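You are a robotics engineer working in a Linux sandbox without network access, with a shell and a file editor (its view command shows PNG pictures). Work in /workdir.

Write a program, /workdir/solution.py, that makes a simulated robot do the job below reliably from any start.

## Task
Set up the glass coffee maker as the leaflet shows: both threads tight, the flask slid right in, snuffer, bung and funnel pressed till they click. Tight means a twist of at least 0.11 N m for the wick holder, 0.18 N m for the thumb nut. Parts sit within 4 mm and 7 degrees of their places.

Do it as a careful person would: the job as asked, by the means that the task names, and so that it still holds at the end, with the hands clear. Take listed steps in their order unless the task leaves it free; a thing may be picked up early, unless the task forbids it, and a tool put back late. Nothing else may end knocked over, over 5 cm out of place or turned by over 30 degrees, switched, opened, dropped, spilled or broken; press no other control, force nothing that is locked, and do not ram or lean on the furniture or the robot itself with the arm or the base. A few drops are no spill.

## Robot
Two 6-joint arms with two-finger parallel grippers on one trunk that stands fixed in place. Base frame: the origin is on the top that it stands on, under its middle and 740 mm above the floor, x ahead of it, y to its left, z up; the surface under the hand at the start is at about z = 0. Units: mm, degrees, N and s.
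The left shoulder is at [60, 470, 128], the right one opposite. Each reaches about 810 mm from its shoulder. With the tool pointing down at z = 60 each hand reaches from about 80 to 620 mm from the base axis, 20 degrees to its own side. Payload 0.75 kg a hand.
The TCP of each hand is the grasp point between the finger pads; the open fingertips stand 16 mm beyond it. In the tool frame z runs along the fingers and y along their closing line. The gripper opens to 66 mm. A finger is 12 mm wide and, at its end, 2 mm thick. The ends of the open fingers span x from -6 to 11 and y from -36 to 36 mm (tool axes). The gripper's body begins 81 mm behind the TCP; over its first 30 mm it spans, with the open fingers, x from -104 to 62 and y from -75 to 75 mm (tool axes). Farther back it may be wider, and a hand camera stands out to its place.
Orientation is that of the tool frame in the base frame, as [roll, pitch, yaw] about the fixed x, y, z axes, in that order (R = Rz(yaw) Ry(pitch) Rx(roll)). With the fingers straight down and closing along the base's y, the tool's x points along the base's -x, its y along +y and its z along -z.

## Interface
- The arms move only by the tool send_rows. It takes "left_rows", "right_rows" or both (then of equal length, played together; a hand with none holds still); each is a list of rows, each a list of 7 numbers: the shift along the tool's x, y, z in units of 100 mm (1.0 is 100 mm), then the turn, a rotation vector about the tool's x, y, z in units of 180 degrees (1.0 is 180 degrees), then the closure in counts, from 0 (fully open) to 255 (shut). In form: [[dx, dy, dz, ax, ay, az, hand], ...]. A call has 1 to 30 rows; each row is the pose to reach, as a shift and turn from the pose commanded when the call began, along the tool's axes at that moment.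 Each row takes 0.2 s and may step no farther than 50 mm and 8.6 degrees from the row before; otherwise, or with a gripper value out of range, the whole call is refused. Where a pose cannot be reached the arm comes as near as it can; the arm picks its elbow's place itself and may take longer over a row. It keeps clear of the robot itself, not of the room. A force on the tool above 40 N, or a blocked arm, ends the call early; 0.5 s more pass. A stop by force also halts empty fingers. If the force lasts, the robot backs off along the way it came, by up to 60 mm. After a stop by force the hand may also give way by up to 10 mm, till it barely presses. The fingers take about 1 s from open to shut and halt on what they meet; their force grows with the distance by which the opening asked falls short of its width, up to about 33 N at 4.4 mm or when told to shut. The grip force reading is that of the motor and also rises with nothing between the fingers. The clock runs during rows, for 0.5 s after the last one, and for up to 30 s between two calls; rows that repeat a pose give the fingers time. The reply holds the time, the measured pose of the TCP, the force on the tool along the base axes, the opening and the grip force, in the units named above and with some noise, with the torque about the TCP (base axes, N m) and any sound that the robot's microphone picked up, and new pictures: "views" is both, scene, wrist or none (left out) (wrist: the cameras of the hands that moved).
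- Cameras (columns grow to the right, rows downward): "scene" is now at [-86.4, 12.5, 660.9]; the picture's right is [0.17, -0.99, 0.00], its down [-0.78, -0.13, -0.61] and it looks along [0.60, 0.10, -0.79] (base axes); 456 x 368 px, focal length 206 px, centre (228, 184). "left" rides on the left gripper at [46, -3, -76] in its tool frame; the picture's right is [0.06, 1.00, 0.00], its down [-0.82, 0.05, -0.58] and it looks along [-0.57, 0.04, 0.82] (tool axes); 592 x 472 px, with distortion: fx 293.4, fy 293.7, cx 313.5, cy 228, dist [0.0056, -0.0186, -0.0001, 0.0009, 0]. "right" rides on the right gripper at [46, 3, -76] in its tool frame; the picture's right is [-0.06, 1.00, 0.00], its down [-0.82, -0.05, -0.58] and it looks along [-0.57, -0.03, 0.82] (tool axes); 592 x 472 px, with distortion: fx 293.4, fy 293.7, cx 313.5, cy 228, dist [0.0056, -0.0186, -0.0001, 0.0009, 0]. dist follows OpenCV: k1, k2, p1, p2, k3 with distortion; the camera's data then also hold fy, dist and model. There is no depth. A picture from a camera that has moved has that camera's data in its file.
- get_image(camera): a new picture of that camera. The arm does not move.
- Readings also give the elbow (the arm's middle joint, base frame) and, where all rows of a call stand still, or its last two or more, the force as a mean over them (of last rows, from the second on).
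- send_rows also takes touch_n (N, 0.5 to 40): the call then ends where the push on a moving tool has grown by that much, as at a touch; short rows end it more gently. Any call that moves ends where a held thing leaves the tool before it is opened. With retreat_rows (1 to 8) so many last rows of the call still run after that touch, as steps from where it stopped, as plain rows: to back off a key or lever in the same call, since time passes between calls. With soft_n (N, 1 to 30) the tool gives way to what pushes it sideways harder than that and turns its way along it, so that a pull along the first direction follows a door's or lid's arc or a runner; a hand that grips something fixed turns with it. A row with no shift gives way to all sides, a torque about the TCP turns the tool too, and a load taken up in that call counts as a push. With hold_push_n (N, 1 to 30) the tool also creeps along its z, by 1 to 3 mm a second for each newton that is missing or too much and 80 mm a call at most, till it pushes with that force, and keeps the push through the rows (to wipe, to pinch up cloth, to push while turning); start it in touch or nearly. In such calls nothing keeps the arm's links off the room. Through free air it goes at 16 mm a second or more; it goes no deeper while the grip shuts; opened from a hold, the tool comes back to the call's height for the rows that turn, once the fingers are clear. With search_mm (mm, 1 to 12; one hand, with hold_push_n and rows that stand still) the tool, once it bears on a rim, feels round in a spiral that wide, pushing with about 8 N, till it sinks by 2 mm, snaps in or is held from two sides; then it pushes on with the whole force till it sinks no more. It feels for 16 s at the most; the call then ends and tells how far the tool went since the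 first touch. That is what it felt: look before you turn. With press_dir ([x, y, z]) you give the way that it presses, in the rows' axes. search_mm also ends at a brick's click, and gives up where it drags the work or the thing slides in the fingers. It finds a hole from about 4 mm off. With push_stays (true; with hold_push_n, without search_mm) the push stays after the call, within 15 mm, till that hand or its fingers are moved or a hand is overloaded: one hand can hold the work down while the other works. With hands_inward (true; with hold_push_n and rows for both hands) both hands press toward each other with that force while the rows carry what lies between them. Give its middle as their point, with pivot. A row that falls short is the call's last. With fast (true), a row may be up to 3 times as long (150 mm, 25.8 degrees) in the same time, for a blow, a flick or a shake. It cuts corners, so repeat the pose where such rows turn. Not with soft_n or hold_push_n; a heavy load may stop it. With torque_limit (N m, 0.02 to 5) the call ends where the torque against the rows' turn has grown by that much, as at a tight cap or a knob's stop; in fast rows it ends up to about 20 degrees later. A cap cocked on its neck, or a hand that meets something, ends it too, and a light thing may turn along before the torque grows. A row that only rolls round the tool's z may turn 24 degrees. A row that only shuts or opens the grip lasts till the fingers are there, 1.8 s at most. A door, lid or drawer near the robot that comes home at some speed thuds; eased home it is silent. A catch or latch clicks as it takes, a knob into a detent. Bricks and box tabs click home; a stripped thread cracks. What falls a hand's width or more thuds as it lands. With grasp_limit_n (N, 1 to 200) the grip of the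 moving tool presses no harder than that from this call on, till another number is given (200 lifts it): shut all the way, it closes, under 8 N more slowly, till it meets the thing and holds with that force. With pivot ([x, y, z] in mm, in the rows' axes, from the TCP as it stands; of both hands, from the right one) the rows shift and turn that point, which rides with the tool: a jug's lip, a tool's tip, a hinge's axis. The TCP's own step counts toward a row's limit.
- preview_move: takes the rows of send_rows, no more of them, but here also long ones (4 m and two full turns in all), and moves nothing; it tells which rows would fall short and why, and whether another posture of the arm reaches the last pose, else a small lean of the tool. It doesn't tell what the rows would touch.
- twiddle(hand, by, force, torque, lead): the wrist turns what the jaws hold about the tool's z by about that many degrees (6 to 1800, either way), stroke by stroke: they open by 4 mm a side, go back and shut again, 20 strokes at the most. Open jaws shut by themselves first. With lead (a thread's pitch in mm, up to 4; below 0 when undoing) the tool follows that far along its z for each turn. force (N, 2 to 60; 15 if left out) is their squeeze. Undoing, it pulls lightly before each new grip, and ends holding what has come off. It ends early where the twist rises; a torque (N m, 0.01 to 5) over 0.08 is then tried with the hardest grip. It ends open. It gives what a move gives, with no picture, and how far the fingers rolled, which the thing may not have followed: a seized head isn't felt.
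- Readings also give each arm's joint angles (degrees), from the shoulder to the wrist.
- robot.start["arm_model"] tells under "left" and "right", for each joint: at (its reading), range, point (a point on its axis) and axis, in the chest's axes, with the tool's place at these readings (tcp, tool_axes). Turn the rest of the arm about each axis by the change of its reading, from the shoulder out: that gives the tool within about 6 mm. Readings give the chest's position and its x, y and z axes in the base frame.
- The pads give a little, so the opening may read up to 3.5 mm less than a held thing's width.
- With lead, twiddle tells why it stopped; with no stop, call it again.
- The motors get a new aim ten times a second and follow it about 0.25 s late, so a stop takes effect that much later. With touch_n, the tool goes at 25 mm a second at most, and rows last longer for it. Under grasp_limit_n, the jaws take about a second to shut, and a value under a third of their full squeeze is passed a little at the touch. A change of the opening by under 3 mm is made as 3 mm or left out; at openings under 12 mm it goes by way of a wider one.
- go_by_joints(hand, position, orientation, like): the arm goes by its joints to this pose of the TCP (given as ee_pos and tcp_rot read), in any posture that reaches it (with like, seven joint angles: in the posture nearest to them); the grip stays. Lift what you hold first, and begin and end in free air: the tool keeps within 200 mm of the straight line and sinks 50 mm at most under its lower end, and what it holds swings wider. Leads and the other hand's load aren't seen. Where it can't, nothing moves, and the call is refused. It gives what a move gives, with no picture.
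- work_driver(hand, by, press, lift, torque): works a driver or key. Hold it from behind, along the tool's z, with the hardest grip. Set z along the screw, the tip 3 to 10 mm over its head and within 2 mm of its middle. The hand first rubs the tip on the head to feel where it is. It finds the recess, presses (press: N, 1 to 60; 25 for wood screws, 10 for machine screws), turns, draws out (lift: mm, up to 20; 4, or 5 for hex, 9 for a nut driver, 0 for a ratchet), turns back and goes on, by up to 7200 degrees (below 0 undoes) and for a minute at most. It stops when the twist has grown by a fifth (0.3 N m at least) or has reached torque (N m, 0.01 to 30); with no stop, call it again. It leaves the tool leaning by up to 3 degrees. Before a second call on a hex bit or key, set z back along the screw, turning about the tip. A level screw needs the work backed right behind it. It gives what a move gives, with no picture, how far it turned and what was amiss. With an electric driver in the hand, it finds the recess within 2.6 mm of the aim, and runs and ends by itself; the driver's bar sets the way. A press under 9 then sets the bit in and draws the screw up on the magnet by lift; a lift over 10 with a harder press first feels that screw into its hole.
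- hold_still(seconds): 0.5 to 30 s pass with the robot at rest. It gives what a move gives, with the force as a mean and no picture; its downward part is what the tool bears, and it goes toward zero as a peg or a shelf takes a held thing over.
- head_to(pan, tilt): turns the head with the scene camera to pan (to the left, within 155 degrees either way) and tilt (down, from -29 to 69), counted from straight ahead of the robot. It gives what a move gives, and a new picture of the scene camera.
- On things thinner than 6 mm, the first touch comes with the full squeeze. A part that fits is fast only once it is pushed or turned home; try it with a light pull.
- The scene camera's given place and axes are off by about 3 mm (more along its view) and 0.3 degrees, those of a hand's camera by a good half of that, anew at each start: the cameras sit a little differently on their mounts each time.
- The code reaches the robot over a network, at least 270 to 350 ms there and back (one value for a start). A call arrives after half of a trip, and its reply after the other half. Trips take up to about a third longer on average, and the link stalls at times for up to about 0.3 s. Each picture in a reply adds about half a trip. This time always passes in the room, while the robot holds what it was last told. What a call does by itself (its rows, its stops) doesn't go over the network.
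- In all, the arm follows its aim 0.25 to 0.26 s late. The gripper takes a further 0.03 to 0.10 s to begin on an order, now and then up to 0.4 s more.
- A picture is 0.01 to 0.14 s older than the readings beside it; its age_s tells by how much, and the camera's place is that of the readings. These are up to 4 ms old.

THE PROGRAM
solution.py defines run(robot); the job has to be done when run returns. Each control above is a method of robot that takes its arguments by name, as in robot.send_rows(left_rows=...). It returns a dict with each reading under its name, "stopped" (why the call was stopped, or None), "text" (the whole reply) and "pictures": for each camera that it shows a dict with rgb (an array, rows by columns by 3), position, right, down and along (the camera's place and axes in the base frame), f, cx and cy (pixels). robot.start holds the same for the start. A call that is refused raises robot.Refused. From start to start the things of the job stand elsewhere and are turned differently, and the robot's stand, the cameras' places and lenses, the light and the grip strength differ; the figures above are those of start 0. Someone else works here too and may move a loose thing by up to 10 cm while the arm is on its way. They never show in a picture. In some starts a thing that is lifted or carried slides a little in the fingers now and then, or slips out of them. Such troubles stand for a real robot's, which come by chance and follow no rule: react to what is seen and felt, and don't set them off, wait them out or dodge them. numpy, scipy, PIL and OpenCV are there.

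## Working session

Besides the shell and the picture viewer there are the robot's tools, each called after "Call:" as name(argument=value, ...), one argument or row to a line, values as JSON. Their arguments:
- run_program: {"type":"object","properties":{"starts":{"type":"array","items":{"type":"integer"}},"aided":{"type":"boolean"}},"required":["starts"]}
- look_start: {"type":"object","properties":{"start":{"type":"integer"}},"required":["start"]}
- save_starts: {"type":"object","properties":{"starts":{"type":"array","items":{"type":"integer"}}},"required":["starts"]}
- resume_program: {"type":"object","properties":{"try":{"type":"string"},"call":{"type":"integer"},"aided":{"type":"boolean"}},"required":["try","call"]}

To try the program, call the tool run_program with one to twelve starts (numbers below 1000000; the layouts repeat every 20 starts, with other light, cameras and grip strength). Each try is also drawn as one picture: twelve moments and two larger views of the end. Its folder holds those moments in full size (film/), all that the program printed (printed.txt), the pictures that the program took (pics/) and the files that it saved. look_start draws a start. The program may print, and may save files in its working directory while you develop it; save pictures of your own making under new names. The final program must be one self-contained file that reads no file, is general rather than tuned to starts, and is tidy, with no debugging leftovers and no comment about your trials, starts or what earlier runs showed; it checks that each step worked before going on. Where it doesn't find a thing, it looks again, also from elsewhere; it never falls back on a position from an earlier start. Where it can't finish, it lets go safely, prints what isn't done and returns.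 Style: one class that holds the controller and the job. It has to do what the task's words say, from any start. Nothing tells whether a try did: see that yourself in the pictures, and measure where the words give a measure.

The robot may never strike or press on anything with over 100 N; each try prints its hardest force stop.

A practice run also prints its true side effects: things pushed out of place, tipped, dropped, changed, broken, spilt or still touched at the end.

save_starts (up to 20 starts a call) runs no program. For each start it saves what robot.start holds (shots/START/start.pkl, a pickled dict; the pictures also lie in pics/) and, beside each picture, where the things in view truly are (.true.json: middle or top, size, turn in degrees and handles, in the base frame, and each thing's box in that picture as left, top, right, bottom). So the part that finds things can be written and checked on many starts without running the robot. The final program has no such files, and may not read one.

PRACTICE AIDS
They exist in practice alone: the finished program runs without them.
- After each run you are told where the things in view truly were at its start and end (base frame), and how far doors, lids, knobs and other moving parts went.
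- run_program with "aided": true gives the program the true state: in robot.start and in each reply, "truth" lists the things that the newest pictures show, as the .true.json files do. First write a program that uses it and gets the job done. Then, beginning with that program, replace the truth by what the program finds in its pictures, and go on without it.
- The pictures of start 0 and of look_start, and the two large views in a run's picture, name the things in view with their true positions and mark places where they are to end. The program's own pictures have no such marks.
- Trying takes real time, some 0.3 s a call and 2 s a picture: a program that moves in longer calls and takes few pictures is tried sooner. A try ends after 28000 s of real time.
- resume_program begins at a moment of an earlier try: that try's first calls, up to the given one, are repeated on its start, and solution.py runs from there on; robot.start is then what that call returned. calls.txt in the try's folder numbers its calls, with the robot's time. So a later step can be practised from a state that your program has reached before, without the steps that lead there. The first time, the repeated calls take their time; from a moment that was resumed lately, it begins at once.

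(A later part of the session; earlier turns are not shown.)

```bash
cd /workdir && cat src/h_skills.py
```

```text
    # ------------------------------------------------------------ fitting

    def seat_of(self, name):
        """Where a part belongs on its base, turned about its own axis as it is now."""
        seat = STEPS[name].seat
        if name in THREADS:
            seat = seat @ shift(-UP * THREADS[name].pitch * min(self.turned[name], THREADS[name].run) / 360)
        return seat @ spin(Z, heading_of(inv(seat) @ self.within(STEPS[name].base, name)) * (name != BRACKET))

    def misfit(self, name, offset=np.zeros(3)):
        """How far a part's nose is from its place, in its base's axes, and how far the part leans."""
        actual, wanted = self.within(STEPS[name].base, name), shift(offset) @ self.seat_of(name)
        return moved(actual, nose(name)) - moved(wanted, nose(name)), lean_of(inv(wanted) @ actual)

    def sits(self, name):
        miss, lean = self.misfit(name)
        return abs(miss[2]) < min(STEPS[name].entry / 2, 3) and norm(miss[:2]) < 3 and lean < 4

    def aim(self, hand, name, offset):
        """The tool's pose that brings its part to an offset from the seat."""
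        return self.pose(STEPS[name].base) @ shift(offset) @ self.seat_of(name) @ inv(self.within(hand, name))

    def disturb(self):
        """Allow that the stand and what sits loosely on it have given way."""
        for name in set(self.family(STAND)).intersection(PLAY):
            self.loosen(name, PLAY[name], shift(nose(name)))

    def confirm(self, hand, name):
        """See that a part is still where the hand has come for it."""
        expected = self.pose(name)
        if name not in self.look(hand).seen:
            self.lost.add(name)
            self.loosen(name, (3, 3, 3, 2, 2, 0))
        if not self.known(name) or norm((self.pose(name) - expected)[:3, 3]) > 15:
            raise RuntimeError(f"the {name} is not where it was")

    def check_load(self, hand, name, slip):
        """See how a part lies in the fingers now."""
        self.allow_slip(name, slip)
        if name not in self.look(hand).seen:
            raise RuntimeError(f"the {name} does not show between the fingers")

    def placings(self, hand, name, grasps, **surroundings):
        """For tool poses in a part's frame, where the tool begins its way to the seat and what that way costs."""
        step = STEPS[name]
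        poses = self.pose(step.base) @ shift(approach(name)) @ step.seat @ grasps[:, None]
        poses = np.concatenate([poses, backed(poses[:, -1:], 35)], 1)
        costs = self.trouble(hand, poses, riders=finger_balls(loose_gap(name)), ignore=[name], **surroundings)
        if name == FUNNEL:  # pressed from the side of the fork's mouth, it does not drive the flask out
            costs += 6 - 6 * (inv(self.pose(BRACKET) @ STEPS[FLASK].seat) @ poses[:, -2] @ PAD)[:, 0, 3] / RIM
        return poses[:, 0], costs

    def pick_gap(self, name):
        return wide_gap(name) if self.daring < 6 else loose_gap(name)

    def pickings(self, hand, name, poses, ignore=()):
        """What it costs to bring the open fingers to some poses and to lift a part from there."""
        costs, fingers = np.full(len(poses), np.inf), finger_balls(self.pick_gap(name))
        steep = (poses[:, 2, 2] < -0.45) & (np.abs(poses[:, 2, 1]) < 0.15)
        costs[steep] = self.trouble(hand, backed(poses[steep, None], [0, 25, 70]), riders=fingers, ignore=ignore, partner=[])
        free = costs < np.inf
        costs[free] += self.trouble(hand, lift_of(name) @ poses[free, None], riders=fingers, ignore=[name], partner=[])
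        return costs

    def fittings(self, hand, name, kinds):
        """For each of some kinds' grasps, what it costs to fit the part with it."""
        return np.concatenate([
            np.full(len(poses), drawback + (drawback < np.inf and self.placings(hand, name, poses, partner=[])[1].min()))
            for _, drawback, poses in kinds])

    @contextmanager
    def foreseeing(self, name):
        """For a while, take the parts that come before one to be in their places."""
        now, earlier = (self.parent, self.base), list(STEPS)[:list(STEPS).index(name)]
        self.parent = self.parent | {part: STEPS[part].base for part in earlier}
        self.base = self.base | {part: STEPS[part].seat for part in earlier}
        try:
            yield
        finally:
            self.parent, self.base = now

    def go_over(self, name):
        """Choose the hand and grasp that suit both picking a part and fitting it, or else putting it down; go there."""
        kinds = grasps_of(name, 4 if self.daring else 15)
        tilts = np.concatenate([[kind.tilt] * len(kind.poses) for kind in kinds])
        poses = off_table(self.pose(name) @ np.vstack([kind.poses for kind in kinds]))
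        detours = DETOUR + np.abs(lean_down(name, tilts)) + np.abs(tilts - 20) / 4
        onward = {hand: np.minimum(self.fittings(hand, name, kinds), detours) for hand in HANDS}
        costs = {hand: self.pickings(hand, name, poses) + onward[hand] for hand in HANDS}
        hand = min(HANDS, key=lambda hand: costs[hand].min() + self.daring * self.random.normal())
        self.park(OTHER[hand])
        self.grip(hand, self.pick_gap(name))
        best = self.go_to_best(hand, backed(poses, 70), costs[hand])
        return hand, inv(self.pose(name)) @ poses[best], onward[hand][best] < DETOUR

    def set_down(self, hand, name):
        """Put a held part on a free spot of the table from which it is easy to fit, and let go."""
        grasp = inv(self.within(hand, name))
        square = spin(Z, -np.degrees(np.arctan2(-grasp[0, 1], grasp[1, 1])))
        tilt = chart(np.zeros(3), square @ grasp)[5]
        turns = spin(Z, np.arange(0, 360, 20))
        spots = self.table_points(50)
        spots = spots[(beyond(self.table, spots) < -70) & (norm(spots - self.pose(STAND)[:3, 3]) < 330)]
        poses = shift(spots)[:, None] @ turns @ resting(name, spin(Y, lean_down(name, tilt)) @ square) @ grasp
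        costs = self.trouble(hand, shift(np.outer([50, 8], UP)) @ poses.reshape(-1, 1, 4, 4)).reshape(poses.shape[:2])
        grasps = np.vstack([kind.poses for kind in grasps_of(name)])
        with self.foreseeing(name):
            fittings = {side: self.fittings(side, name, grasps_of(name)) for side in HANDS}
            for spot, row in zip(spots, costs):
                rest = shift(spot) @ turns[row.argmin()] @ resting(name, spin(Y, LEANS[name][0])) @ square
                row += min(DETOUR, *(np.min(self.pickings(side, name, off_table(rest @ grasps[cost < np.inf]), [name])
                                            + cost[cost < np.inf], initial=np.inf) if row.min() < np.inf else 0
                                     for side, cost in fittings.items()))
        poses = poses.reshape(-1, 4, 4)
        self.lower(hand, name, poses[self.go_to_best(hand, shift(50 * UP) @ poses, costs.ravel())])

    def lower(self, hand, name, goal):
        """Lower a held part till it bears, with the tool near a pose; let go and see how it lies."""
        self.glide(hand, shift(12 * UP) @ goal)
        self.feed(hand, shift(-8 * UP) @ goal, -UP, push=3)
        self.press(hand, np.zeros(3))
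        self.lose(name)
        self.grip(hand, wide_gap(name))
        self.glide(hand, backed(self.pose(hand), 70))
        self.look(hand)

    def shut_on(self, hand, name, grasp):
        self.settle(hand, self.pose(name) @ grasp)
        self.grip(hand, 0)
        if not max(0.6 * STEPS[name].width, 1) < self.gap[hand] < STEPS[name].width + 5:
            raise RuntimeError(f"the fingers missed the {name}")

    def pick(self, name):
        """Take a part and lift it; true if the grasp is one to fit it with."""
        self.seek(name)
        hand, grasp, fit = self.go_over(name)
        for close in (False, True):
            if close:
                self.glide(hand, backed(self.pose(name) @ grasp, 22))
            self.confirm(hand, name)
        goal = self.pose(name) @ grasp
        self.feed(hand, goal, unit(goal[:3, 2] - UP), stride=3.5)
        self.shut_on(hand, name, grasp)
        self.attach(name, hand)
        self.base[name] = shift(0, -(self.base[name] @ grasp)[1, 3], 0) @ self.base[name]
        rest, pads = self.pose(name), self.within(name, hand) @ PAD
        self.glide(hand, lift_of(name) @ self.pose(hand))
        self.check_load(hand, name, 1)
        if name not in IN_RACK and self.daring < 9 and (rest @ (self.within(name, hand) @ PAD - pads))[2, 3] > 4:
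            self.lower(hand, name, shift((rest - self.pose(name))[2, 3] * UP) @ self.pose(hand))
            raise RuntimeError(f"the {name} slid in the fingers and has been put back")
        return fit

    def bring_near(self, name):
        """Move a part that the growing coffee maker would put out of reach, while it can still be taken."""
        self.seek(name)
        if self.parent[name] not in HANDS:
            poses = off_table(self.pose(name) @ np.vstack([kind.poses for kind in grasps_of(name)]))
            now = min(self.pickings(hand, name, poses).min() for hand in HANDS)
            with self.foreseeing(name):
                if any(self.pickings(hand, name, poses).min() <= now + 40 for hand in HANDS):
                    return
            self.pick(name)
        self.set_down(self.parent[name], name)

    def fetch(self, name):
        """Bring a part to the start of its approach, putting it down for another grasp if need be; gives the hand."""
        turns = spin(Z, np.arange(0, 360, 360 if name == BRACKET else 10))
        for _ in range(4):
            well_held = self.daring < 9 if self.parent[name] in HANDS else self.pick(name)
            hand = self.parent[name]
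            self.seek(STAND)
            self.park(OTHER[hand])
            poses, costs = self.placings(hand, name, turns @ inv(self.within(hand, name)))
            if well_held and costs.min() < np.inf:
                self.go_to_best(hand, poses, costs)
                return hand
            self.set_down(hand, name)
        raise RuntimeError(f"no grasp suits the {name}")

    def doubt_at_nose(self, name):
        """The level direction in which a part's nose is least sure against its base, as long as the doubt."""
        pose, slope = self.relation(STEPS[name].base, name)
        slope = (self.pose(name)[:3, :3] @ (slope[:3] + np.cross(np.radians(slope[3:]).T, nose(name)).T))[:2]
        values, vectors = np.linalg.eigh(slope @ self.doubt @ slope.T)
        return np.r_[vectors[:, 1], 0] * np.sqrt(values[1])

    def watch(self, hand, name):
        """Let the free hand look from the side at where the other's part goes in; true if it found a place for that."""
        way = approach(name)
        point = moved(self.pose(STEPS[name].base) @ shift(way[-2]) @ STEPS[name].seat, nose(name))
        postures = self.solve(hand, self.aim(hand, name, way))
        self.grip(OTHER[hand], WIDEST)
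        try:
            self.peer(OTHER[hand], point, 150, 20, unit(self.doubt_at_nose(name)), postures)
        except RuntimeError:
            self.park(OTHER[hand])
            return False
        return True

    def line_up(self, hand, name):
        """Bring a held part to the start of its way in; gives the hands whose cameras see it there."""
        gate, onward = approach(name)[1], unit(approach(name)[2] - approach(name)[1])
        cameras, astray = [hand] + [OTHER[hand]] * self.watch(hand, name), True
        for attempt in range(5):
            if astray:
                self.glide(hand, self.aim(hand, name, gate - 8 * onward))
                self.feed(hand, self.aim(hand, name, gate), self.pose(STEPS[name].base)[:3, :3] @ onward,
                          moved(self.within(hand, name), nose(name)))
            self.allow_slip(name, 0.07)
            views = [self.look(camera) for camera in cameras]
            seen = {thing for view in views for thing in view.seen}.difference(views[-1].absent)
            if name not in seen or seen.isdisjoint([STEPS[name].base, STAND]):
                raise RuntimeError(f"the {name} and its place do not show together")
            if attempt == 0 and (name in (BRACKET, FUNNEL) or norm(self.doubt_at_nose(name)) > 0.6 + (name == ROD)):
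                cameras = [hand] + [OTHER[hand]] * self.watch(hand, name)
            astray = norm(self.misfit(name, gate)[0]) > 2.2
            if not astray:
                return cameras
        raise RuntimeError(f"the {name} does not come into line")

    def way_in(self, hand, name):
        """A held part's approach; the rod is let go as low as the fingers reach into the funnel."""
        way = approach(name)
        if name == ROD:
            lower = way[-1] - np.outer(np.arange(2, 18, 2), UP)
            room = self.clearance(hand, self.solve(hand, self.aim(hand, name, lower)), finger_balls(loose_gap(name)))
            way[-1] -= 2 * UP * (room.min(1) > 3).sum()
        return way

    def slide_in(self, hand, name, aside):
        """Move a lined-up part along its way in as far as it goes freely; true if it has entered."""
        step, way = STEPS[name], self.way_in(hand, name)
        for start, end in zip(way[1:], way[2:]):
            short = self.feed(hand, self.aim(hand, name, end + aside), self.pose(step.base)[:3, :3] @ unit(end - start),
                              moved(self.within(hand, name), nose(name)), step.push)
            if short > np.clip(step.entry / 2 + 1.5, 4.5, 12):
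                return False
        return True

    def level_with(self, hand, pose):
        """A pose raised or lowered to the tool's present height."""
        return shift(UP * (self.pose(hand) - pose)[2, 3]) @ pose

    def press_home(self, hand, name):
        """Press a part into its seat, harder and harder till it clicks, while the hand is kept on its line."""
        start, correction = self.pose(hand), 0
        aim = moved(self.pose(FLASK), nose(FLASK)) - (start @ PAD)[:3, 3]  # so that the flask does not tip in the fork
        way = unit(aim) if name == FUNNEL else -UP
        for force in range(4, CLICKING[name] + 1, 2):
            strayed = self.solve(hand, self.level_with(hand, start)) - self.joints[hand]
            correction += 0.7 * strayed
            self.press(hand, force * way, correction=strayed + correction)
            if self.heard.count("snap") - self.heard.count("pop") > list(CLICKING).index(name):
                break  # one that had popped out beneath it has clicked anew as well

    def push_in(self, name):
        """Push the flask back to the end of the fork with shut fingers, if it has crept out."""
        if self.misfit(name)[0][0] < 1:
            return
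        headings, tilts = np.mgrid[100:261:10, 40:71:5].reshape(2, -1)
        touches = STEPS[name].seat @ hand_pose((26, 0, 119), headings, tilts) @ inv(PAD)
        out = shift(self.misfit(name)[0][0] + 12, 0, 0)
        poses = self.pose(BRACKET) @ np.stack([backed(out @ touches, 30), out @ touches, touches], 1)
        costs = {hand: self.trouble(hand, poses, riders=finger_balls(0), ignore=[name], partner=[])
                 + np.abs(headings - 180) / 20 for hand in HANDS}
        hand = min(HANDS, key=lambda hand: costs[hand].min() + self.daring * self.random.normal())
        self.park(OTHER[hand])
        self.grip(hand, 0)
        touch = touches[self.go_to_best(hand, poses[:, 0], costs[hand])]
        self.look(hand)
        for pose in (out @ touch, touch, touch, out @ touch, backed(out @ touch, 30)):
            self.glide(hand, self.pose(BRACKET) @ pose, 3)
        self.disturb()
        self.loosen(name, (out[0, 3] / 2, 0, 0, 0, 0, 0), inv(self.within(BRACKET, name)))
        self.grip(hand, WIDEST)
        if name not in self.look(hand).seen or not self.sits(name):
            raise RuntimeError(f"the {name} does not go right in")
        self.settle_in(name)

    def insert(self, hand, name):
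        """Fit a held part into its seat; gives the hands whose cameras see it there.

        Where it catches, it is drawn back, looked at from another side and tried a little off the mark.
        """
        for attempt in range(6):
            cameras = self.line_up(hand, name)
            entered = self.slide_in(hand, name, moved(spin(Z, 137 * attempt), (1.4 * (attempt > 1), 0, 0)))
            if entered and name in CLICKING:
                self.press_home(hand, name)
            self.press(hand, np.zeros(3))
            self.disturb()
            self.allow_slip(name, 0.5)
            for camera in cameras:
                self.look(camera)
            if entered and (name in (*CLICKING, ROD) or self.sits(name)):
                return cameras
            self.back_out(hand, name)
        raise RuntimeError(f"the {name} does not go in")

    def back_out(self, hand, name):
        """Draw a held part back along its way in."""
        way = approach(name)
        across = np.cross(unit(way[2] - way[1]), np.cross(self.misfit(name, way[1])[0], unit(way[2] - way[1])))
        self.glide(hand, self.aim(hand, name, way[1] + across + 8 * unit(way[1] - way[2])), 4)

    def install(self, name):
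        """Put a part in its place and see that it stays there."""
        self.seek(name)
        miss = self.misfit(name)[0]
        if name == FLASK and self.parent[name] not in HANDS and abs(miss[2]) < 5 and norm(miss) < 25:
            self.attach(name, BRACKET)  # it hangs in the fork already, from where it is pushed in
            return
        hand = self.fetch(name)
        self.check_load(hand, name, 0.5)
        since = len(self.heard)
        cameras = self.insert(hand, name)
        self.attach(name, STEPS[name].base)
        if name == ROD:  # it drops the last bit and the funnel's throat centres it
            self.put(name, FUNNEL, STEPS[name].seat, (0.5, 0.5, 1, 0.5, 0.5, 0))
        self.grip(hand, loose_gap(name))
        self.glide(hand, backed(self.pose(hand), 35))
        self.disturb()
        self.loosen(name, (1, 1, 1.5, 2, 2, name == BRACKET), shift(nose(name)))
        seen = [thing for camera in cameras for thing in self.look(camera).seen]
        clicked = self.heard.rfind("snap", since) > self.heard.rfind("pop")
        if not (clicked if name in CLICKING else name in seen and self.sits(name)):
            raise RuntimeError(f"the {name} is not home")
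        self.settle_in(name)
        self.park(OTHER[hand])

    def settle_in(self, name):
        doubts = np.add(PLAY.get(name, 0), (0.4, 0.4, 0.3, 0.5, 1.5, 1) if name == BRACKET else (0.4, 0.4, 0.3, 0.5, 0.5, FREE))
        self.pin(name, STEPS[name].base, self.seat_of(name), doubts)

    # ----------------------------------------------------------- screwing

    def widest_stroke(self, name):
        """The hand that can turn a part farthest in one go, and its poses in the part's frame along that stroke."""
        strokes = []
        for hand in HANDS:
            azimuth = chart(self.shoulder[hand], self.pose(name))[0] - heading_of(self.pose(name))
            handicap = self.footholds(OTHER[hand], [])[1].min() / 5 if name == NUT else 0
            for tilt in range(-20, 41, 5):
                grasps = grasp_of(name, azimuth + np.arange(175, -180, -5), tilt)
                joints = self.solve(hand, self.pose(name) @ grasps)
                room = self.clearance(hand, joints, finger_balls(loose_gap(name)), [name], [])
                fine = (joint_room(joints) > 4) & (room.min(1) > 2) & (room[:, :HAND_END].min(1) > 8)
                fine[1:] &= np.abs(np.diff(joints, axis=0)).max(1) < 12
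                for first, end in np.flatnonzero(np.diff(np.r_[0, fine, 0])).reshape(-1, 2):
                    spare = max(end - first - 45, 0) // 2
                    worth = end - first - 2 * spare - abs(tilt) - handicap + self.daring * self.random.normal()
                    strokes += [(worth, hand, grasps[first + spare:end - spare])] * int(end - first > 6)
        if not strokes:
            raise RuntimeError(f"neither hand has room to turn the {name}")
        return max(strokes, key=lambda stroke: stroke[0])[1:]

    def footholds(self, hand, partner):
        """Poses in the stand's frame in which shut fingers touch its foot, and their costs."""
        places, headings, tilts = np.mgrid[-90:91:30, -180:180:20, 10:51:10].reshape(3, -1)
        tips = moved(spin(Z, places), (45, 0, 14)) + np.outer(6 * np.sin(np.radians(tilts)), UP)
        touches = hand_pose(tips, headings, tilts) @ inv(PAD)
        poses = self.pose(STAND) @ shift(np.outer([40, 8], UP)) @ touches[:, None]
        costs = self.trouble(hand, poses, riders=finger_balls(0), partner=partner)
        return touches, costs + np.abs(places) / 30 + np.abs(tilts - 30) / 10

    def hold_stand(self, hand, partner):
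        """Press the stand's foot onto the table."""
        self.grip(hand, 0)
        touches, costs = self.footholds(hand, partner)
        touch = touches[self.go_to_best(hand, self.pose(STAND) @ shift(40 * UP) @ touches, costs)]
        self.look(hand)
        self.glide(hand, self.pose(STAND) @ touch, 4)
        for force in (5, 10, 12):
            self.press(hand, -force * UP, 2 * PAD[:3, 3])

    def twist(self, hand):
        """The torque about the upright that the tool's roll joint feels."""
        axis = self.read_tool[hand][:3, 2]
        return axis @ self.reply[hand + "_torque"] / axis[2]

    def swing(self, hand, name, tool, start, end, push=0, **options):
        """Turn the tool clockwise about a part's axis, between two angles from a pose; true if it got there."""
        angles = np.r_[np.linspace(start, end, int(abs(end - start) / 7) + 2), end]
        centre = shift(self.pose(name)[:3, 3])
        path = self.solve(hand, centre @ spin(Z, -angles) @ inv(centre) @ tool)
        return self.send(hand, self.orders_for(hand, path) + self.bearing(hand, path[1:], -push * UP), **options)

    def stroke(self, hand, name, span, idle):
        """Turn a gripped part, step by step once it nears its seat, till it is tight or the stroke is used up."""
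        thread, tool, angle = THREADS[name], self.pose(hand), 0
        self.press(hand, -thread.push * UP)
        while angle < span and self.tightness[name] < thread.twist:
            free, twist = thread.run - 120 - self.turned[name], self.tightness[name]
            step = min(span - angle, max(free, 0.6 * (thread.twist - twist) / thread.stiffness, 3))
            guard = {"torque_limit": 0.1} if step > 20 else {}
            if not self.swing(hand, name, self.level_with(hand, tool), angle, angle + step, thread.push, **guard):
                self.turned[name] = max(self.turned[name], thread.run - 120)
                return
            angle += step
            self.turned[name] += step
            expected = twist + thread.stiffness * step * (twist > 0.08 and not guard)
            felt = self.twist(hand) - idle
            self.tightness[name] = min((expected + felt) / 2, felt + 0.03)

    def screw(self, name):
        """Turn a part down its thread, stroke by stroke, till it is tight."""
        self.seek(name)
        if self.parent[name] != STEPS[name].base:
            self.turned[name] = self.tightness[name] = 0
            self.install(name)
        hand, grasps = self.widest_stroke(name)
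        span, gap = 5 * (len(grasps) - 1), loose_gap(name)
        self.park(OTHER[hand])
        if name == NUT:  # the post stands at the stand's edge, where a push on the nut would not keep the stand still
            self.hold_stand(OTHER[hand], [self.joints[hand], *self.solve(hand, self.pose(name) @ grasps[::6])])
        self.grip(hand, gap)
        middle = len(grasps) // 2
        self.go_to_best(hand, backed(self.pose(name) @ grasps[[middle]], 35), np.zeros(1))
        self.confirm(hand, name)
        self.glide(hand, self.pose(name) @ grasps[middle], 5)
        tool, idle = self.pose(hand), []
        for angle in range(0, 15, 3):
            self.swing(hand, name, tool, angle, angle + 3)
            idle.append(self.twist(hand))
        while self.tightness[name] < THREADS[name].twist:
            if self.turned[name] > THREADS[name].run + 720:
                raise RuntimeError(f"the {name} does not get tight")
            turned = (heading_of(self.pose(name) @ grasps[0]) - heading_of(self.pose(hand)) + 30) % 360 - 30
            self.swing(hand, name, self.pose(name) @ grasps[0], turned, 0)
            self.press(hand, np.zeros(3))
            self.resync(hand)
            self.look(hand)
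            self.shut_on(hand, name, grasps[0])
            self.stroke(hand, name, span, np.mean(idle))
            self.press(hand, np.zeros(3))
            self.grip(hand, gap)
            self.disturb()
            self.base[name][2, 3] = self.seat_of(name)[2, 3]
        self.glide(hand, backed(self.pose(hand), 35))
        self.loosen(name, (0.5, 0.5, 2, 1, 1, 0))
        if name == NUT:  # it has drawn the bracket level
            self.loosen(BRACKET, (0, 0, 0.3, 1, 2, 1.5))
        self.look(hand)
        if not self.sits(name):
            raise RuntimeError(f"the {name} is not screwed down")
        self.settle_in(name)

    # ------------------------------------------------------------ the job

    def withdraw(self):
        """Let go of whatever is not being carried, and back away from what is close."""
        for hand in HANDS:
            name = self.held(hand)
            if self.clearance(hand, self.joints[hand][None]).min() > 8:
                continue
            self.press(hand, np.zeros(3))
            if not name:
                self.grip(hand, max(self.opening[hand], self.gap[hand] + 15))
                self.glide(hand, backed(self.pose(hand), 35))
            elif norm(self.misfit(name)[0][:2]) < 8 + norm(approach(name)[1, :2]):
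                self.back_out(hand, name)

    def retire(self, hand):
        """Leave a hand empty and out of the way."""
        if self.held(hand):
            self.set_down(hand, self.held(hand))
        self.park(hand)

    def persist(self, action, subject):
        """Try a step till it works, each time more freely; false if it never does."""
        for daring in (0, 3, 3, 6, 9, 3, 6, 9, 12, 6, 15, 20):
            self.daring = daring
            try:
                action(subject)
                return True
            except self.mishaps as mishap:
                print(f"{action.__name__} ({subject}): {mishap}")
            finally:
                with suppress(*self.mishaps):
                    self.withdraw()
        return False

    def work(self):
        """Go through the leaflet's steps in their order, as far as they succeed."""
        steps = [(self.survey, "scene"), (self.calibrate, STAND), (self.seek, RACK), (self.seek, FLASK)]
        for name in STEPS:
            steps += [(self.bring_near, later) for later in (NUT, BUNG, LID) if name == BRACKET]
            steps += [(self.install, name)] + [(self.screw, name)] * (name in THREADS)
            steps += [(self.push_in, FLASK)] * (name in (FLASK, BUNG, FUNNEL, ROD, LID))
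        while steps and self.persist(*steps[0]):
            del steps[0]
        steps += [(self.retire, hand) for hand in HANDS if not self.persist(self.retire, hand)]
        undone = dict.fromkeys(f"{action.__name__} ({subject})" for action, subject in steps)
        print("Not done: " + ", ".join(undone) if undone else "The coffee maker is set up.")
```

```bash
cd /workdir && cat src/f_motion.py && cat dev/harness.py dev/m1.py dev/m3.py dev/t45.py dev/t46.py mk.sh rs lg
```

```text
    # ------------------------------------------------------------- moving

    def read(self, reply):
        self.reply = reply
        self.heard += "".join(line for line in reply["text"].splitlines() if "heard" in line)
        for hand in HANDS:
            pose = shift(reply[hand + "_ee_pos"])
            pose[:3, :3] = Rotation.from_euler("xyz", reply[hand + "_tcp_rot"], degrees=True).as_matrix()
            joints = inverse(self.shoulder[hand], pose)
            self.forget_drift(hand, joints - self.joints.get(hand, joints))
            self.read_tool[hand], self.joints[hand], self.gap[hand] = pose, joints, reply[hand + "_finger_gap"]

    def resync(self, hand, trust=1.0):
        """Take the arm to be at rest and unloaded, so that its reading tells its order."""
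        told = self.joints[hand] - SAG * own_weight(self.joints[hand])
        self.order[hand], self.slack[hand] = trust * told + (1 - trust) * self.order[hand], np.zeros(6)

    def send(self, hand, orders, **options):
        """Play joint orders as rows; true if they ran to their end."""
        ends = np.vstack([self.order[hand], orders])
        tools = links(self.shoulder[hand], ends)[:, 6]
        steps = six_of(inv(tools[:-1]) @ tools[1:])
        counts = np.maximum(norm(steps[:, :3]) / 42, norm(steps[:, 3:]) / 7.5).astype(int) + 1
        orders = np.vstack([np.linspace(a, b, count + 1)[1:] for a, b, count in zip(ends, ends[1:], counts)])
        closure = round(255 * (1 - self.opening[hand] / WIDEST))
        for first in range(0, len(orders), 30):
            batch = np.vstack([self.order[hand], orders[first:first + 30]])
            poses = links(self.shoulder[hand], batch)[:, 6]
            steps = six_of(inv(poses[0]) @ poses[1:]) / np.repeat([100, 180], 3)
            self.read(self.robot.send_rows(**{hand + "_rows": [[*step, closure] for step in steps.tolist()]}, **options))
            self.order[hand] = batch[-1]
            halted = self.reply["stopped"] or "out of reach" in self.reply["text"]
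            if halted:
                self.resync(hand)
            self.mind_load(hand)
            if halted:
                return False
        return True

    def mind_load(self, hand):
        """Notice when the fingers have shut on nothing."""
        name = self.held(hand)
        if name and self.gap[hand] < 1:
            self.lose(name)
            raise RuntimeError(f"the {name} slipped out of the fingers")

    def grip(self, hand, opening):
        opening = min(opening, WIDEST)
        if opening != self.opening[hand]:
            self.opening[hand] = opening
            self.send(hand, self.order[hand][None])

    def orders_for(self, hand, path):
        """The orders that make the joints' readings go on from the first of a path despite friction and sag."""
        at, orders = path[0], []
        for joints, drag in zip(path[1:], friction(path[1:])):
            moving = np.abs(joints - at) > 0.04
            self.slack[hand] = np.where(moving, drag * np.sign(joints - at), self.slack[hand])
            at = np.where(moving, joints, at)
            orders.append(at + self.slack[hand])
        return np.array(orders) - SAG * own_weight(path[1:])

    def drive(self, hand, path):
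        """Follow a path of joint readings through free air, and ease off at its end so that the arm does not creep."""
        orders = self.orders_for(hand, np.vstack([self.joints[hand], path]))
        if not self.send(hand, np.vstack([orders, orders[[-1, -1, -1]], orders[-1] - self.slack[hand]])):
            raise RuntimeError(f"the {hand} arm was stopped: {self.reply['stopped'] or 'out of reach'}")
        self.resync(hand, 0.6)

    def glide(self, hand, goal, step=8.0):
        """Go straight to a pose."""
        self.drive(hand, self.solve(hand, line(self.pose(hand), goal, step, 3)))

    def inch(self, hand, goal, tip, force=None):
        """Take a short step, in which stiff joints with little to do leave it to the wrist to place the tip.

        With a force the tip may bear on something; without, what the step misses by is made up for in the next.
        """
        joints, frames = self.joints[hand], self.true_links(hand, self.joints[hand])
        origin, axes = np.hsplit(twists(frames), 2)
        effects = np.hstack([np.radians(origin + np.cross(axes, moved(frames[6], tip))), axes]).T
        turn = self.solve(hand, goal) - joints
        busy = np.abs(turn) >= LEAST_TURN
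        target = joints + np.linalg.pinv(effects * busy) @ effects @ turn
        self.slack[hand] = self.slack[hand] * busy
        orders = self.orders_for(hand, np.array([joints, target, target]))
        if not self.send(hand, orders + (0 if force is None else self.bearing(hand, joints, force, tip))):
            raise RuntimeError(f"the {hand} arm was stopped: {self.reply['stopped'] or 'out of reach'}")
        if force is None:
            self.order[hand] = self.order[hand] + 0.4 * (self.joints[hand] - target)

    def feed(self, hand, goal, onward, tip=PAD[:3, 3], push=None, stride=2.4):
        """Steer a point of the tool along a line to its goal, through free air or as far as a push takes it.

        Gives how far it fell short.
        """
        def remaining():
            return (moved(goal, tip) - moved(self.pose(hand), tip)) @ onward

        whole, force, stalls = remaining(), 0, 0
        for _ in range(int(whole / stride) + (3 if push is None else 10)):
            left = remaining()
            if left < 0.9 or stalls == 2:
                break
            step = left / max(round(left / (stride if whole - left < 20 or left < 12 else 6)), 1)
            self.inch(hand, shift((step - left) * onward) @ goal, tip, push and force * onward)
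            lag = step - left + remaining()
            if push:
                stalls = (stalls + 1) * (force == push and step - lag < 0.4)
                force = np.clip(force + 0.8 * lag, 0, push)
        return remaining()

    def settle(self, hand, goal, within=1.2):
        """Bring the pads to a pose that they are near."""
        for _ in range(3):
            if norm((goal @ PAD - self.pose(hand) @ PAD)[:3, 3]) > within:
                self.inch(hand, goal, PAD[:3, 3])

    def bearing(self, hand, joints, force, tip=PAD[:3, 3]):
        """What to add to the joints' orders so that a point of the tool exerts a force."""
        frames = self.true_links(hand, joints)
        return COMPLIANCE * joint_torques(frames, moved(frames[..., 6, :, :], tip), force)

    def press(self, hand, force, tip=PAD[:3, 3], correction=0):
        """Make a point of the tool exert a force from where it is, and no other."""
        joints = self.joints[hand]
        load = self.bearing(hand, joints, force, tip)
        self.slack[hand] = friction(joints) * np.sign(load) * (np.abs(load) > norm(force) / 100)
        order = joints + correction + load + self.slack[hand] - SAG * own_weight(joints)
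        self.send(hand, np.linspace(self.order[hand], order, 4)[[1, 2, 3, 3]])

    def follow(self, hand, way):
        """Go along a charted way, slowly at both ends."""
        dense = np.vstack([way[:1]] + [np.linspace(a, b, 41)[1:] for a, b in zip(way, way[1:])])
        tools = unchart(self.shoulder[hand], dense)
        path, steps = self.solve(hand, tools), six_of(inv(tools[:-1]) @ tools[1:])
        effort = np.max([norm(steps[:, :3]) / 30, norm(steps[:, 3:]) / 6, np.abs(np.diff(path, axis=0)).max(1) / 7], 0)
        gone = np.r_[0, np.cumsum(effort + 1e-9)]
        count = int(gone[-1]) + 4
        pace = np.minimum(np.minimum(np.arange(1, count + 1) / 2, np.arange(count, 0, -1) / 4), 1)
        marks = np.cumsum(pace) / pace.sum() * gone[-1]
        self.drive(hand, np.stack([np.interp(marks, gone, angles) for angles in path.T], -1))

    def sprout(self, hand, roots, goals, freely):
        """Charted poses a random step up from some roots and toward some goals; a load is kept level if it can be."""
        shoulder, empty = self.shoulder[hand], not self.held(hand)
        steps = self.random.normal(size=roots.shape) * [6, 50, 50, 15, 0, 15 * (empty or freely)]
        steps[:, 2] += np.clip(270 - roots[:, 2], -30, 90)
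        shoots = roots + steps * self.random.uniform(0, 1.4, (len(roots), 1))
        shares = self.random.uniform(0, 1, roots.shape)
        if empty and self.random.random() < 0.5:
            joints, ends = inverse(shoulder, unchart(shoulder, np.array([shoots, goals])))
            joints = np.clip(joints + (ends - joints) * shares ** 3 / 2, JOINT_LOW + 6, JOINT_HIGH - 6)
            return chart(shoulder, links(shoulder, joints)[:, 6])
        return shoots + (goals - shoots) * shares ** 4

    def route(self, hand, goal, margin=18.0):
        """Charted corners of a short, clear way to a pose, or None: trees grow from both ends till they meet."""
        shoulder = self.shoulder[hand]
        ends = np.array([chart(shoulder, self.pose(hand)), chart(shoulder, goal)])

        def rooms(charted):
            joints = self.solve(hand, unchart(shoulder, charted))
            return np.minimum(self.clearance(hand, joints).min(1), margin + 4 * joint_room(joints))

        at_ends = rooms(ends)

        def clear(starts, stops):
            """The margin may dwindle toward an end that lies close to something."""
            verdicts = np.ones(len(starts), bool)
            for spacing in (70, 10):
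                legs = [np.linspace(a, b, int(norm((b - a) * CHART_SCALE) / spacing) + 3)
                        for a, b in zip(starts[verdicts], stops[verdicts])]
                if legs:
                    path = np.vstack(legs)
                    needed = (at_ends[:, None] - 1 + 0.15 * cdist(ends * CHART_SCALE, path * CHART_SCALE)).min(0)
                    verdicts[verdicts] = np.logical_and.reduceat(rooms(path) >= np.minimum(margin, needed),
                                                                 np.cumsum([0] + [len(leg) for leg in legs[:-1]]))
            return verdicts

        trees, tried = ([ends[:1]], [ends[1:]]), set()
        for attempt in range(30):
            tips = [np.array([way[-1] for way in tree]) for tree in trees]
            lengths = [np.array([norm(np.diff(way, axis=0) * CHART_SCALE).sum() for way in tree]) for tree in trees]
            cost = cdist(tips[0] * CHART_SCALE, tips[1] * CHART_SCALE) + lengths[0][:, None] + lengths[1]
            cost *= self.random.uniform(1, 1 + attempt / 8, cost.shape)
            pairs = [pair for pair in zip(*np.unravel_index(cost.argsort(None), cost.shape)) if pair not in tried][:24]
            tried.update(pairs)
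            first, second = np.array(pairs, int).reshape(-1, 2).T
            for index in np.flatnonzero(clear(tips[0][first], tips[1][second])):
                way, kept = np.vstack([trees[0][first[index]], trees[1][second[index]][::-1]]), [0]
                while kept[-1] < len(way) - 1:
                    later = np.arange(kept[-1] + 1, len(way))
                    kept.append(later[clear(way[[kept[-1]] * len(later)], way[later])].max(initial=later[0]))
                return way[kept]
            for tree, own, others in zip(trees, tips, tips[::-1]):
                roots = self.random.integers(len(tree), size=16)
                shoots = self.sprout(hand, own[roots], self.random.choice(others, 16), attempt > 6)
                tree += [np.vstack([tree[root], shoot])
                         for root, shoot, fine in zip(roots, shoots, clear(own[roots], shoots)) if fine]
        return None

    def limbs(self, hand, joints, riders=np.zeros((0, 4))):
        """Centres and radii of balls that cover an arm and its hand, and of those that ride on the tool."""
        frames, balls = self.true_links(hand, joints), np.vstack([HAND_BALLS, riders])
        arm = np.stack([moved(frames[..., link, :, :], centre) for link, centre, _ in ARM_BALLS], -2)
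        return (np.concatenate([arm, carry(frames[..., 6, :, :], balls[:, :3])], -2),
                np.r_[[radius for _, _, radius in ARM_BALLS], balls[:, 3]])

    def riders(self, hand, gap=None, ignore=()):
        """Balls that cover the fingers and what they hold."""
        load = [carry(self.within(hand, name), HULLS[name]) for name in self.family(hand)[1:] if name not in ignore]
        return np.vstack([finger_balls(self.gap[hand] if gap is None else gap)]
                         + [np.c_[points, np.ones(len(points))] for points in load])

    def clearance(self, hand, joints, riders=None, ignore=(), partner=None):
        """For each posture and ball of an arm, its room from anything else; the bulky balls keep more.

        The other arm is taken in the postures given as partner, else as it stands.
        """
        centres, radii = self.limbs(hand, joints, self.riders(hand) if riders is None else riders)
        radii[:ARM_END] += 8
        radii[ARM_END:HAND_END] += 2
        inside = np.minimum(centres[..., 1] - self.sides[0], self.sides[1] - centres[..., 1]) + OVERHANG + 8
        room = np.minimum(centres[..., 2], inside) - radii
        things = [(SHAPES[name], self.pose(name), BULK[name], 0) for name in THINGS
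                  if name not in (*ignore, *self.family(hand))]
        things += [(TRUNK, np.eye(4), 700, 0)]
        things += [(ARM_BASE, shift(self.shoulder[side] * [1, 1, 0]), 200, ARM_END * (side == hand)) for side in HANDS]
        for solids, pose, size, first in things:
            near = norm(centres - pose[:3, 3]) < size + radii + 30
            near[:, :first] = False
            gaps = distance_to(solids, carry(inv(pose), centres[near])) - radii[np.nonzero(near)[1]]
            room[near] = np.minimum(room[near], gaps)
        room = np.minimum(room, beyond(self.leaflet, centres) - radii)
        body, upper = slice(ARM_END, HAND_END), slice(0, ARM_END - 6, 2)
        own = norm(centres[:, body, None] - centres[:, None, upper]) - radii[upper]
        room[:, body] = np.minimum(room[:, body], own.min(-1) - radii[body] + 10)
        for posture in [self.joints[OTHER[hand]]] if partner is None else partner:
            others, sizes = self.limbs(OTHER[hand], posture, finger_balls(self.gap[OTHER[hand]]))
            near = norm(centres[..., None, :] - others[[6, 14, ARM_END + 3]]).min(-1) < 280
            apart = (cdist(centres[near], others) - sizes).min(-1) - radii[np.nonzero(near)[1]] - 8
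            room[near] = np.minimum(room[near], apart)
        return room

    def trouble(self, hand, poses, **surroundings):
        """For each row of tool poses, how near its worst one comes to a joint's end or to anything else."""
        joints = self.solve(hand, poses)
        slack = joint_room(joints).min(1)
        costs = np.where(slack > 0, 15 * np.exp(-np.abs(slack) / 3), np.inf)
        for first in range(0, (slack > 0).sum(), 50):
            rows = np.flatnonzero(slack > 0)[first:first + 50]
            room = self.clearance(hand, joints[rows].reshape(-1, 6), **surroundings)
            room[:, HAND_END:] += 5 * (room[:, HAND_END:] > 0)
            room = room.reshape(len(rows), -1)
            costs[rows] += np.where(room.min(1) > 0, np.sqrt((3000 * np.exp(-np.abs(room) / 2.5)).sum(1)), np.inf)
        return costs

    def go_to_best(self, hand, poses, costs):
        """Travel to the cheapest of some poses that a way leads to; gives its index."""
        costs = costs + self.random.normal(size=len(costs)) * self.daring
        for _ in range(4):
            best = costs.argmin()
            if costs[best] == np.inf:
                break
            way = self.route(hand, poses[best])
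            if way is not None:
                self.follow(hand, way)
                return best
            costs[norm(six_of(inv(poses[best]) @ poses) * [1, 1, 1, 3, 3, 3]) < 90] = np.inf
        raise RuntimeError(f"no clear way for the {hand} arm")


import pickle, time, os, sys, copy, traceback, resource, glob
exec(open('/workdir/dev/truth.py').read())
KEYS=('parent','base','bias','doubt','joints','gap','opening','table','leaflet','wood','read_tool','order','slack','shoulder','lost','tumbled','sides','turned','tightness','daring','heard')
LOG=open('log.txt','w')
def log(*a): print(*a,file=LOG,flush=True)
class Proxy:
    def __init__(s,robot,calls=0): s.robot=robot; s.calls=calls; s.start=robot.start; s.Refused=robot.Refused; s.truth={}; s.clock=robot.start.get('clock',0); s.take(robot.start)
    def take(s,r):
        for t in r.get('truth') or []:
            if t['name'] in TN: s.truth[TN[t['name']]]=t
    def __getattr__(s,name):
        def call(**a):
            st=[f.name for f in traceback.extract_stack()[:-1] if f.name not in ('call','run','work','persist','<module>','send','view','step','ease','_run_code','_run_module_as_main','go_to_best','follow')][-4:]
            try: r=getattr(s.robot,name)(**a)
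            except s.Refused as e: log('  REFUSED',name,e); raise
            s.calls+=1; s.take(r); s.clock=r.get('clock',s.clock)
            odd=[l[:230] for l in r['text'].split('\n') if l and not l.startswith(('left_','right_','clock','chest','head','truth','left joints','right joints','taken'))]
            if name!='get_image':
                h='left' if 'left_rows' in a else 'right' if 'right_rows' in a else s.__dict__.get('hand','left'); s.hand=h
                log(f"{s.calls} t{s.clock:.0f} {'/'.join(st)} {h[0]} n{len(a.get(h+'_rows',[]))} p{np.array(r[h+'_ee_pos'])} F{np.array(r[h+'_force'])} T{np.array(r[h+'_torque'])} g{r[h+'_finger_gap']}",*['\n   ~ '+o for o in odd])
            return r
        return call
class Dev(CoffeeMakerJob):
    nlook=0
    def state(self): return copy.deepcopy({k:getattr(self,k) for k in KEYS})
    def view(self,camera,picture=None):
        r=self.robot.get_image(camera=camera); p=r['pictures'][camera]; self.nlook+=1
        pickle.dump(dict(camera=camera,picture={**p,'rgb':cv2.imencode('.png',p['rgb'])[1]},state=self.state(),truth=r.get('truth'),call=self.robot.calls),LOOKS); LOOKS.flush()
        log(f"{self.robot.calls} LOOK {self.nlook-1} {camera}",'/'.join([f.name for f in traceback.extract_stack()[:-1] if f.name not in('look','step','run','work','persist')][-3:]))
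        return CoffeeMakerJob.view(self,camera,p)
    def err(self,n):
        t=self.robot.truth.get(n)
        if t is None: return ''
        c=moved(self.pose(n),(SKINS[n].min(0)+SKINS[n].max(0))/2*[n in ANGULAR,0,1])
        return f"err{(c-t['centre']).round(1)} tilt {lean_of(self.pose(n)):.1f}/{t['tilt']}"+(f" yaw {wrap(heading_of(self.pose(n))-t['yaw']):.1f}" if n in ANGULAR else '')
    def sight(self,view,name):
        self.last=None; ok=CoffeeMakerJob.sight(self,view,name)
        if self.last:
            f,m,e,prior,spread,sl=self.last; d=six_of(inv(prior)@f.pose)
            log(f"      {name:13s}{'ok' if ok else 'NO'} n{f.shown} fit{f.fit:.2f} ev{e:.0f} chi{d@np.linalg.solve(spread,d):.0f} d{norm(f.pose[:3,3]):.0f} mv{d.round(1)}"+f" SLID{sl}"*(sl>0),self.err(name))
        return ok
    def find(self,view):
        lost=set(self.lost); f=CoffeeMakerJob.find(self,view)
        if lost: log('      lost',sorted(lost),'found',f)
        return f
    def misfit(self,name,offset=np.zeros(3)):
        m=CoffeeMakerJob.misfit(self,name,offset); log('      misfit',name,m[0],f"lean {m[1]:.1f} doubt {norm(self.doubt_at_nose(name)):.2f}"); return m
    def send(self,hand,orders,**o):
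        rec=dict(hand=hand,o0=self.order[hand].copy(),orders=np.array(orders),q0=self.joints[hand].copy(),slack=self.slack[hand].copy(),held=self.held(hand),by=[f.name for f in traceback.extract_stack()[-4:-1]])
        try: return CoffeeMakerJob.send(self,hand,orders,**o)
        finally: pickle.dump({**rec,'q1':self.joints[hand],'F':self.reply[hand+'_force'],'T':self.reply[hand+'_torque'],'call':self.robot.calls,'stopped':self.reply['stopped']},SENDS); SENDS.flush()
    def twist(self,hand):
        t=CoffeeMakerJob.twist(self,hand); log(f'      twist {t:.3f}',*[round(v) for v in self.turned.values()]); return t
    def go_to_best(self,h,p,c):
        t=time.process_time(); b=CoffeeMakerJob.go_to_best(self,h,p,c); log(f"      went {h} chart{chart(self.shoulder[h],p[b]).round()} cost {c[b]:.0f} cpu {time.process_time()-t:.1f}"); return b
    def persist(self,action,name):
        def step(name):
            pickle.dump(dict(state=self.state(),calls=self.robot.calls,clock=self.robot.clock,read=[self.reply[h+'_ee_pos'] for h in HANDS],step=(action.__name__,name),turn=self.random),open(f'ck_{self.robot.calls}.pkl','wb'))
            log(f'=== {action.__name__} {name} call {self.robot.calls} t{self.robot.clock:.0f} wall {time.time()-T0:.0f} cpu {time.process_time():.0f}')
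            try: action(name)
            except Exception as e:
                log('!!!',e,[f.name for f in traceback.extract_tb(e.__traceback__)]); print(f'[{self.robot.calls}]',end=' '); raise
        if self.skip:
            if self.skip!=(action.__name__,name): return True
            self.skip=None
        step.__name__=action.__name__; c=self.robot.calls; ok=CoffeeMakerJob.persist(self,step,name)
        if self.robot.calls>c and action.__name__ in ('install','screw','push_in'): print(f'{name[:4] if action.__name__=="install" else action.__name__}@{c}',end=' ',flush=True)
        if STOP==(action.__name__,name): raise SystemExit
        return ok
    skip=None
LOOKS=open('looks.pkl','wb'); SENDS=open('sends.pkl','wb'); T0=time.time(); STOP=None
def make(robot):
    if robot.start['clock']<1: return Dev(Proxy(robot))
    c=pickle.loads(CK); j=Dev.__new__(Dev); CoffeeMakerJob.__init__(j,SimpleNamespace(start=c['start'],Refused=robot.Refused))
    j.__dict__.update(c['state']); [j.resync(h) for h in HANDS]; j.robot=Proxy(robot,c['calls']); j.reply=robot.start; j.random=c['turn']; j.skip=c['step']; return j

def run(robot):
    j=make(robot)
    try: j.work()
    except SystemExit: pass
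    except RuntimeError as e: print(e)
    except Exception: print(traceback.format_exc(limit=-2))
    print(f'end t{j.robot.clock:.0f} wall {time.time()-T0:.0f} cpu {time.process_time():.0f}')

class Dropper(Dev):
    """opens the fingers once per part while it is carried low, to test the recovery"""
    def send(self,hand,orders,**o):
        name=self.held(hand)
        if name in self.todrop and len(orders)>6:
            tools=self.tool_at(hand,orders+SAG*own_weight(orders))
            low=carry(tools@self.within(hand,name),HULLS[name])[...,2].min(1)-(18 if name in IN_RACK else 0)
            travel='follow' in [f.name for f in traceback.extract_stack()[-4:]]
            ok=np.flatnonzero((low>25)&(low<(45 if name in (FLASK,FUNNEL) else 75))); ok=ok[(ok<25)&(ok>0)]
            if len(ok) and (travel or name in IN_RACK or self.dice.random()<0.15):
                k=self.dice.choice(ok); self.todrop.remove(name); P=self.robot; raw=P.robot; wide=round(255*(1-min(self.gap[hand]+10,66)/66))
                class Once:
                    def send_rows(s,**a):
                        rows=[list(r) for r in a[hand+'_rows'][:k+5]]
                        for r in rows[k-1:]: r[6]=wide
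                        raw.send_rows(**{hand+'_rows':rows}); P.calls+=1
                        r=dict(raw.send_rows(**{hand+'_rows':[[0,0,0,0,0,0,255]]})); r['stopped']='test drop'; P.robot=raw
                        log(f'!!! TEST DROP {name} from {low[k]:.0f}'); return r
                P.robot=Once()
        return Dev.send(self,hand,orders,**o)
    def screw(self,name):
        if SCREW: Dev.screw(self,name)
SCREW=False
def run(robot):
    j=make(robot); j.__class__=Dropper
    j.dice=np.random.default_rng(int(abs(sum(robot.start['left_ee_pos']))*10))
    j.todrop=set() if robot.start['clock']>1 else {n for n in STEPS if j.dice.random()<(0.3 if n in (FLASK,FUNNEL) else 0.6)}
    print('drops',[n[:4] for n in STEPS if n in j.todrop])
    try: j.work()
    except SystemExit: pass
    except RuntimeError as e: print(e)
    except Exception: print(traceback.format_exc(limit=-2))
    print(f'end t{j.robot.clock:.0f} wall {time.time()-T0:.0f} cpu {time.process_time():.0f}')
"""true thread angles: wick against burner, nut against stand"""
exec(open('dev/off.py').read()); import glob
for run in sorted(sum([glob.glob(f'runs/{r}_start*') for r in sys.argv[1:]],[])):
    out=[]
    L=looks(run[5:])
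    if not L: continue
    for n,b in ((WICK,BURNER),(NUT,STAND)):
        tot=None; seq=[]
        for l in L:
            d={TN.get(t['name']):t for t in l['truth'] or []}; s=l['state']
            if n in d and b in d and s['parent'][n]==b:
                a=d[b]['yaw']-d[n]['yaw']
                if tot is None: tot=0; p=a; pt=0
                else:
                    dt=s['turned'][n]-pt; step=(a-p); 
                    if dt>236 or n==WICK and dt>100 and s['turned'][n]==600: dt=60
                    step=dt+wrap(step-dt); tot+=step; p=a; pt=s['turned'][n]
        out.append(f"{n[:4]} {tot} of {L[-1]['state']['turned'][n]:.0f} ({L[-1]['state']['tightness'][n]:.2f})")
    print(run[5:],' | '.join(out))
import re,glob,sys
for f in sorted(sum([glob.glob(f'runs/{r}_start*/log.txt') for r in sys.argv[1:]],[])):
    on=False; out=[]
    for l in open(f):
        if l.startswith('==='): on=l.startswith('=== screw wick')
        m=re.match(r'\d+ t\d+ (\S+) \w n(\d+) p\[(.*?)\] F\[(.*?)\]',l)
        if on and m:
            z=float(m.group(3).split()[2])
            if m.group(1).endswith('shut_on/grip'): z0=z; out.append(f'| {z:.1f}'); k=0
            elif 'stroke/' in m.group(1):
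                k+=1
                if k<=2: out.append(f'{z-z0:.1f}')
    print(f[5:16],' '.join(out[:24]))
cat src/[a-z]_*.py ${1:+dev/harness.py dev/$1.py} > solution.py; python3 -c "import solution"
rm -f log.txt looks.pkl sends.pkl
#!/bin/sh
# rs RUN CALL : build solution.py with that checkpoint inside
sh mk.sh ${3:-m1}; python3 - $1 $2 <<'P'
import sys,pickle,base64,zlib
c=pickle.load(open(f'runs/{sys.argv[1]}/ck_{sys.argv[2]}.pkl','rb')); s=pickle.load(open('shots/1/start.pkl','rb'))
for p in s['pictures'].values(): p['rgb']=None
c['start']=s
open('solution.py','a').write(f"\nimport zlib,base64\nCK=zlib.decompress(base64.b64decode({base64.b64encode(zlib.compress(pickle.dumps(c)))!r}))\n")
P
rm -f log.txt looks.pkl sends.pkl
#!/bin/sh
# lg RUN A B [regex of lines to drop]
awk -v a=$2 -v b=$3 '/^[0-9]+ /{on=($1>=a&&$1<=b)} on' runs/$1/log.txt | grep -v -E "^      (${4:-lost})" | sed -E 's/(_run_module_as_main|_run_code|go_to_best|follow)\///g; s/\/drive//; s/ +/ /g' | cut -c1-${W:-150}
```

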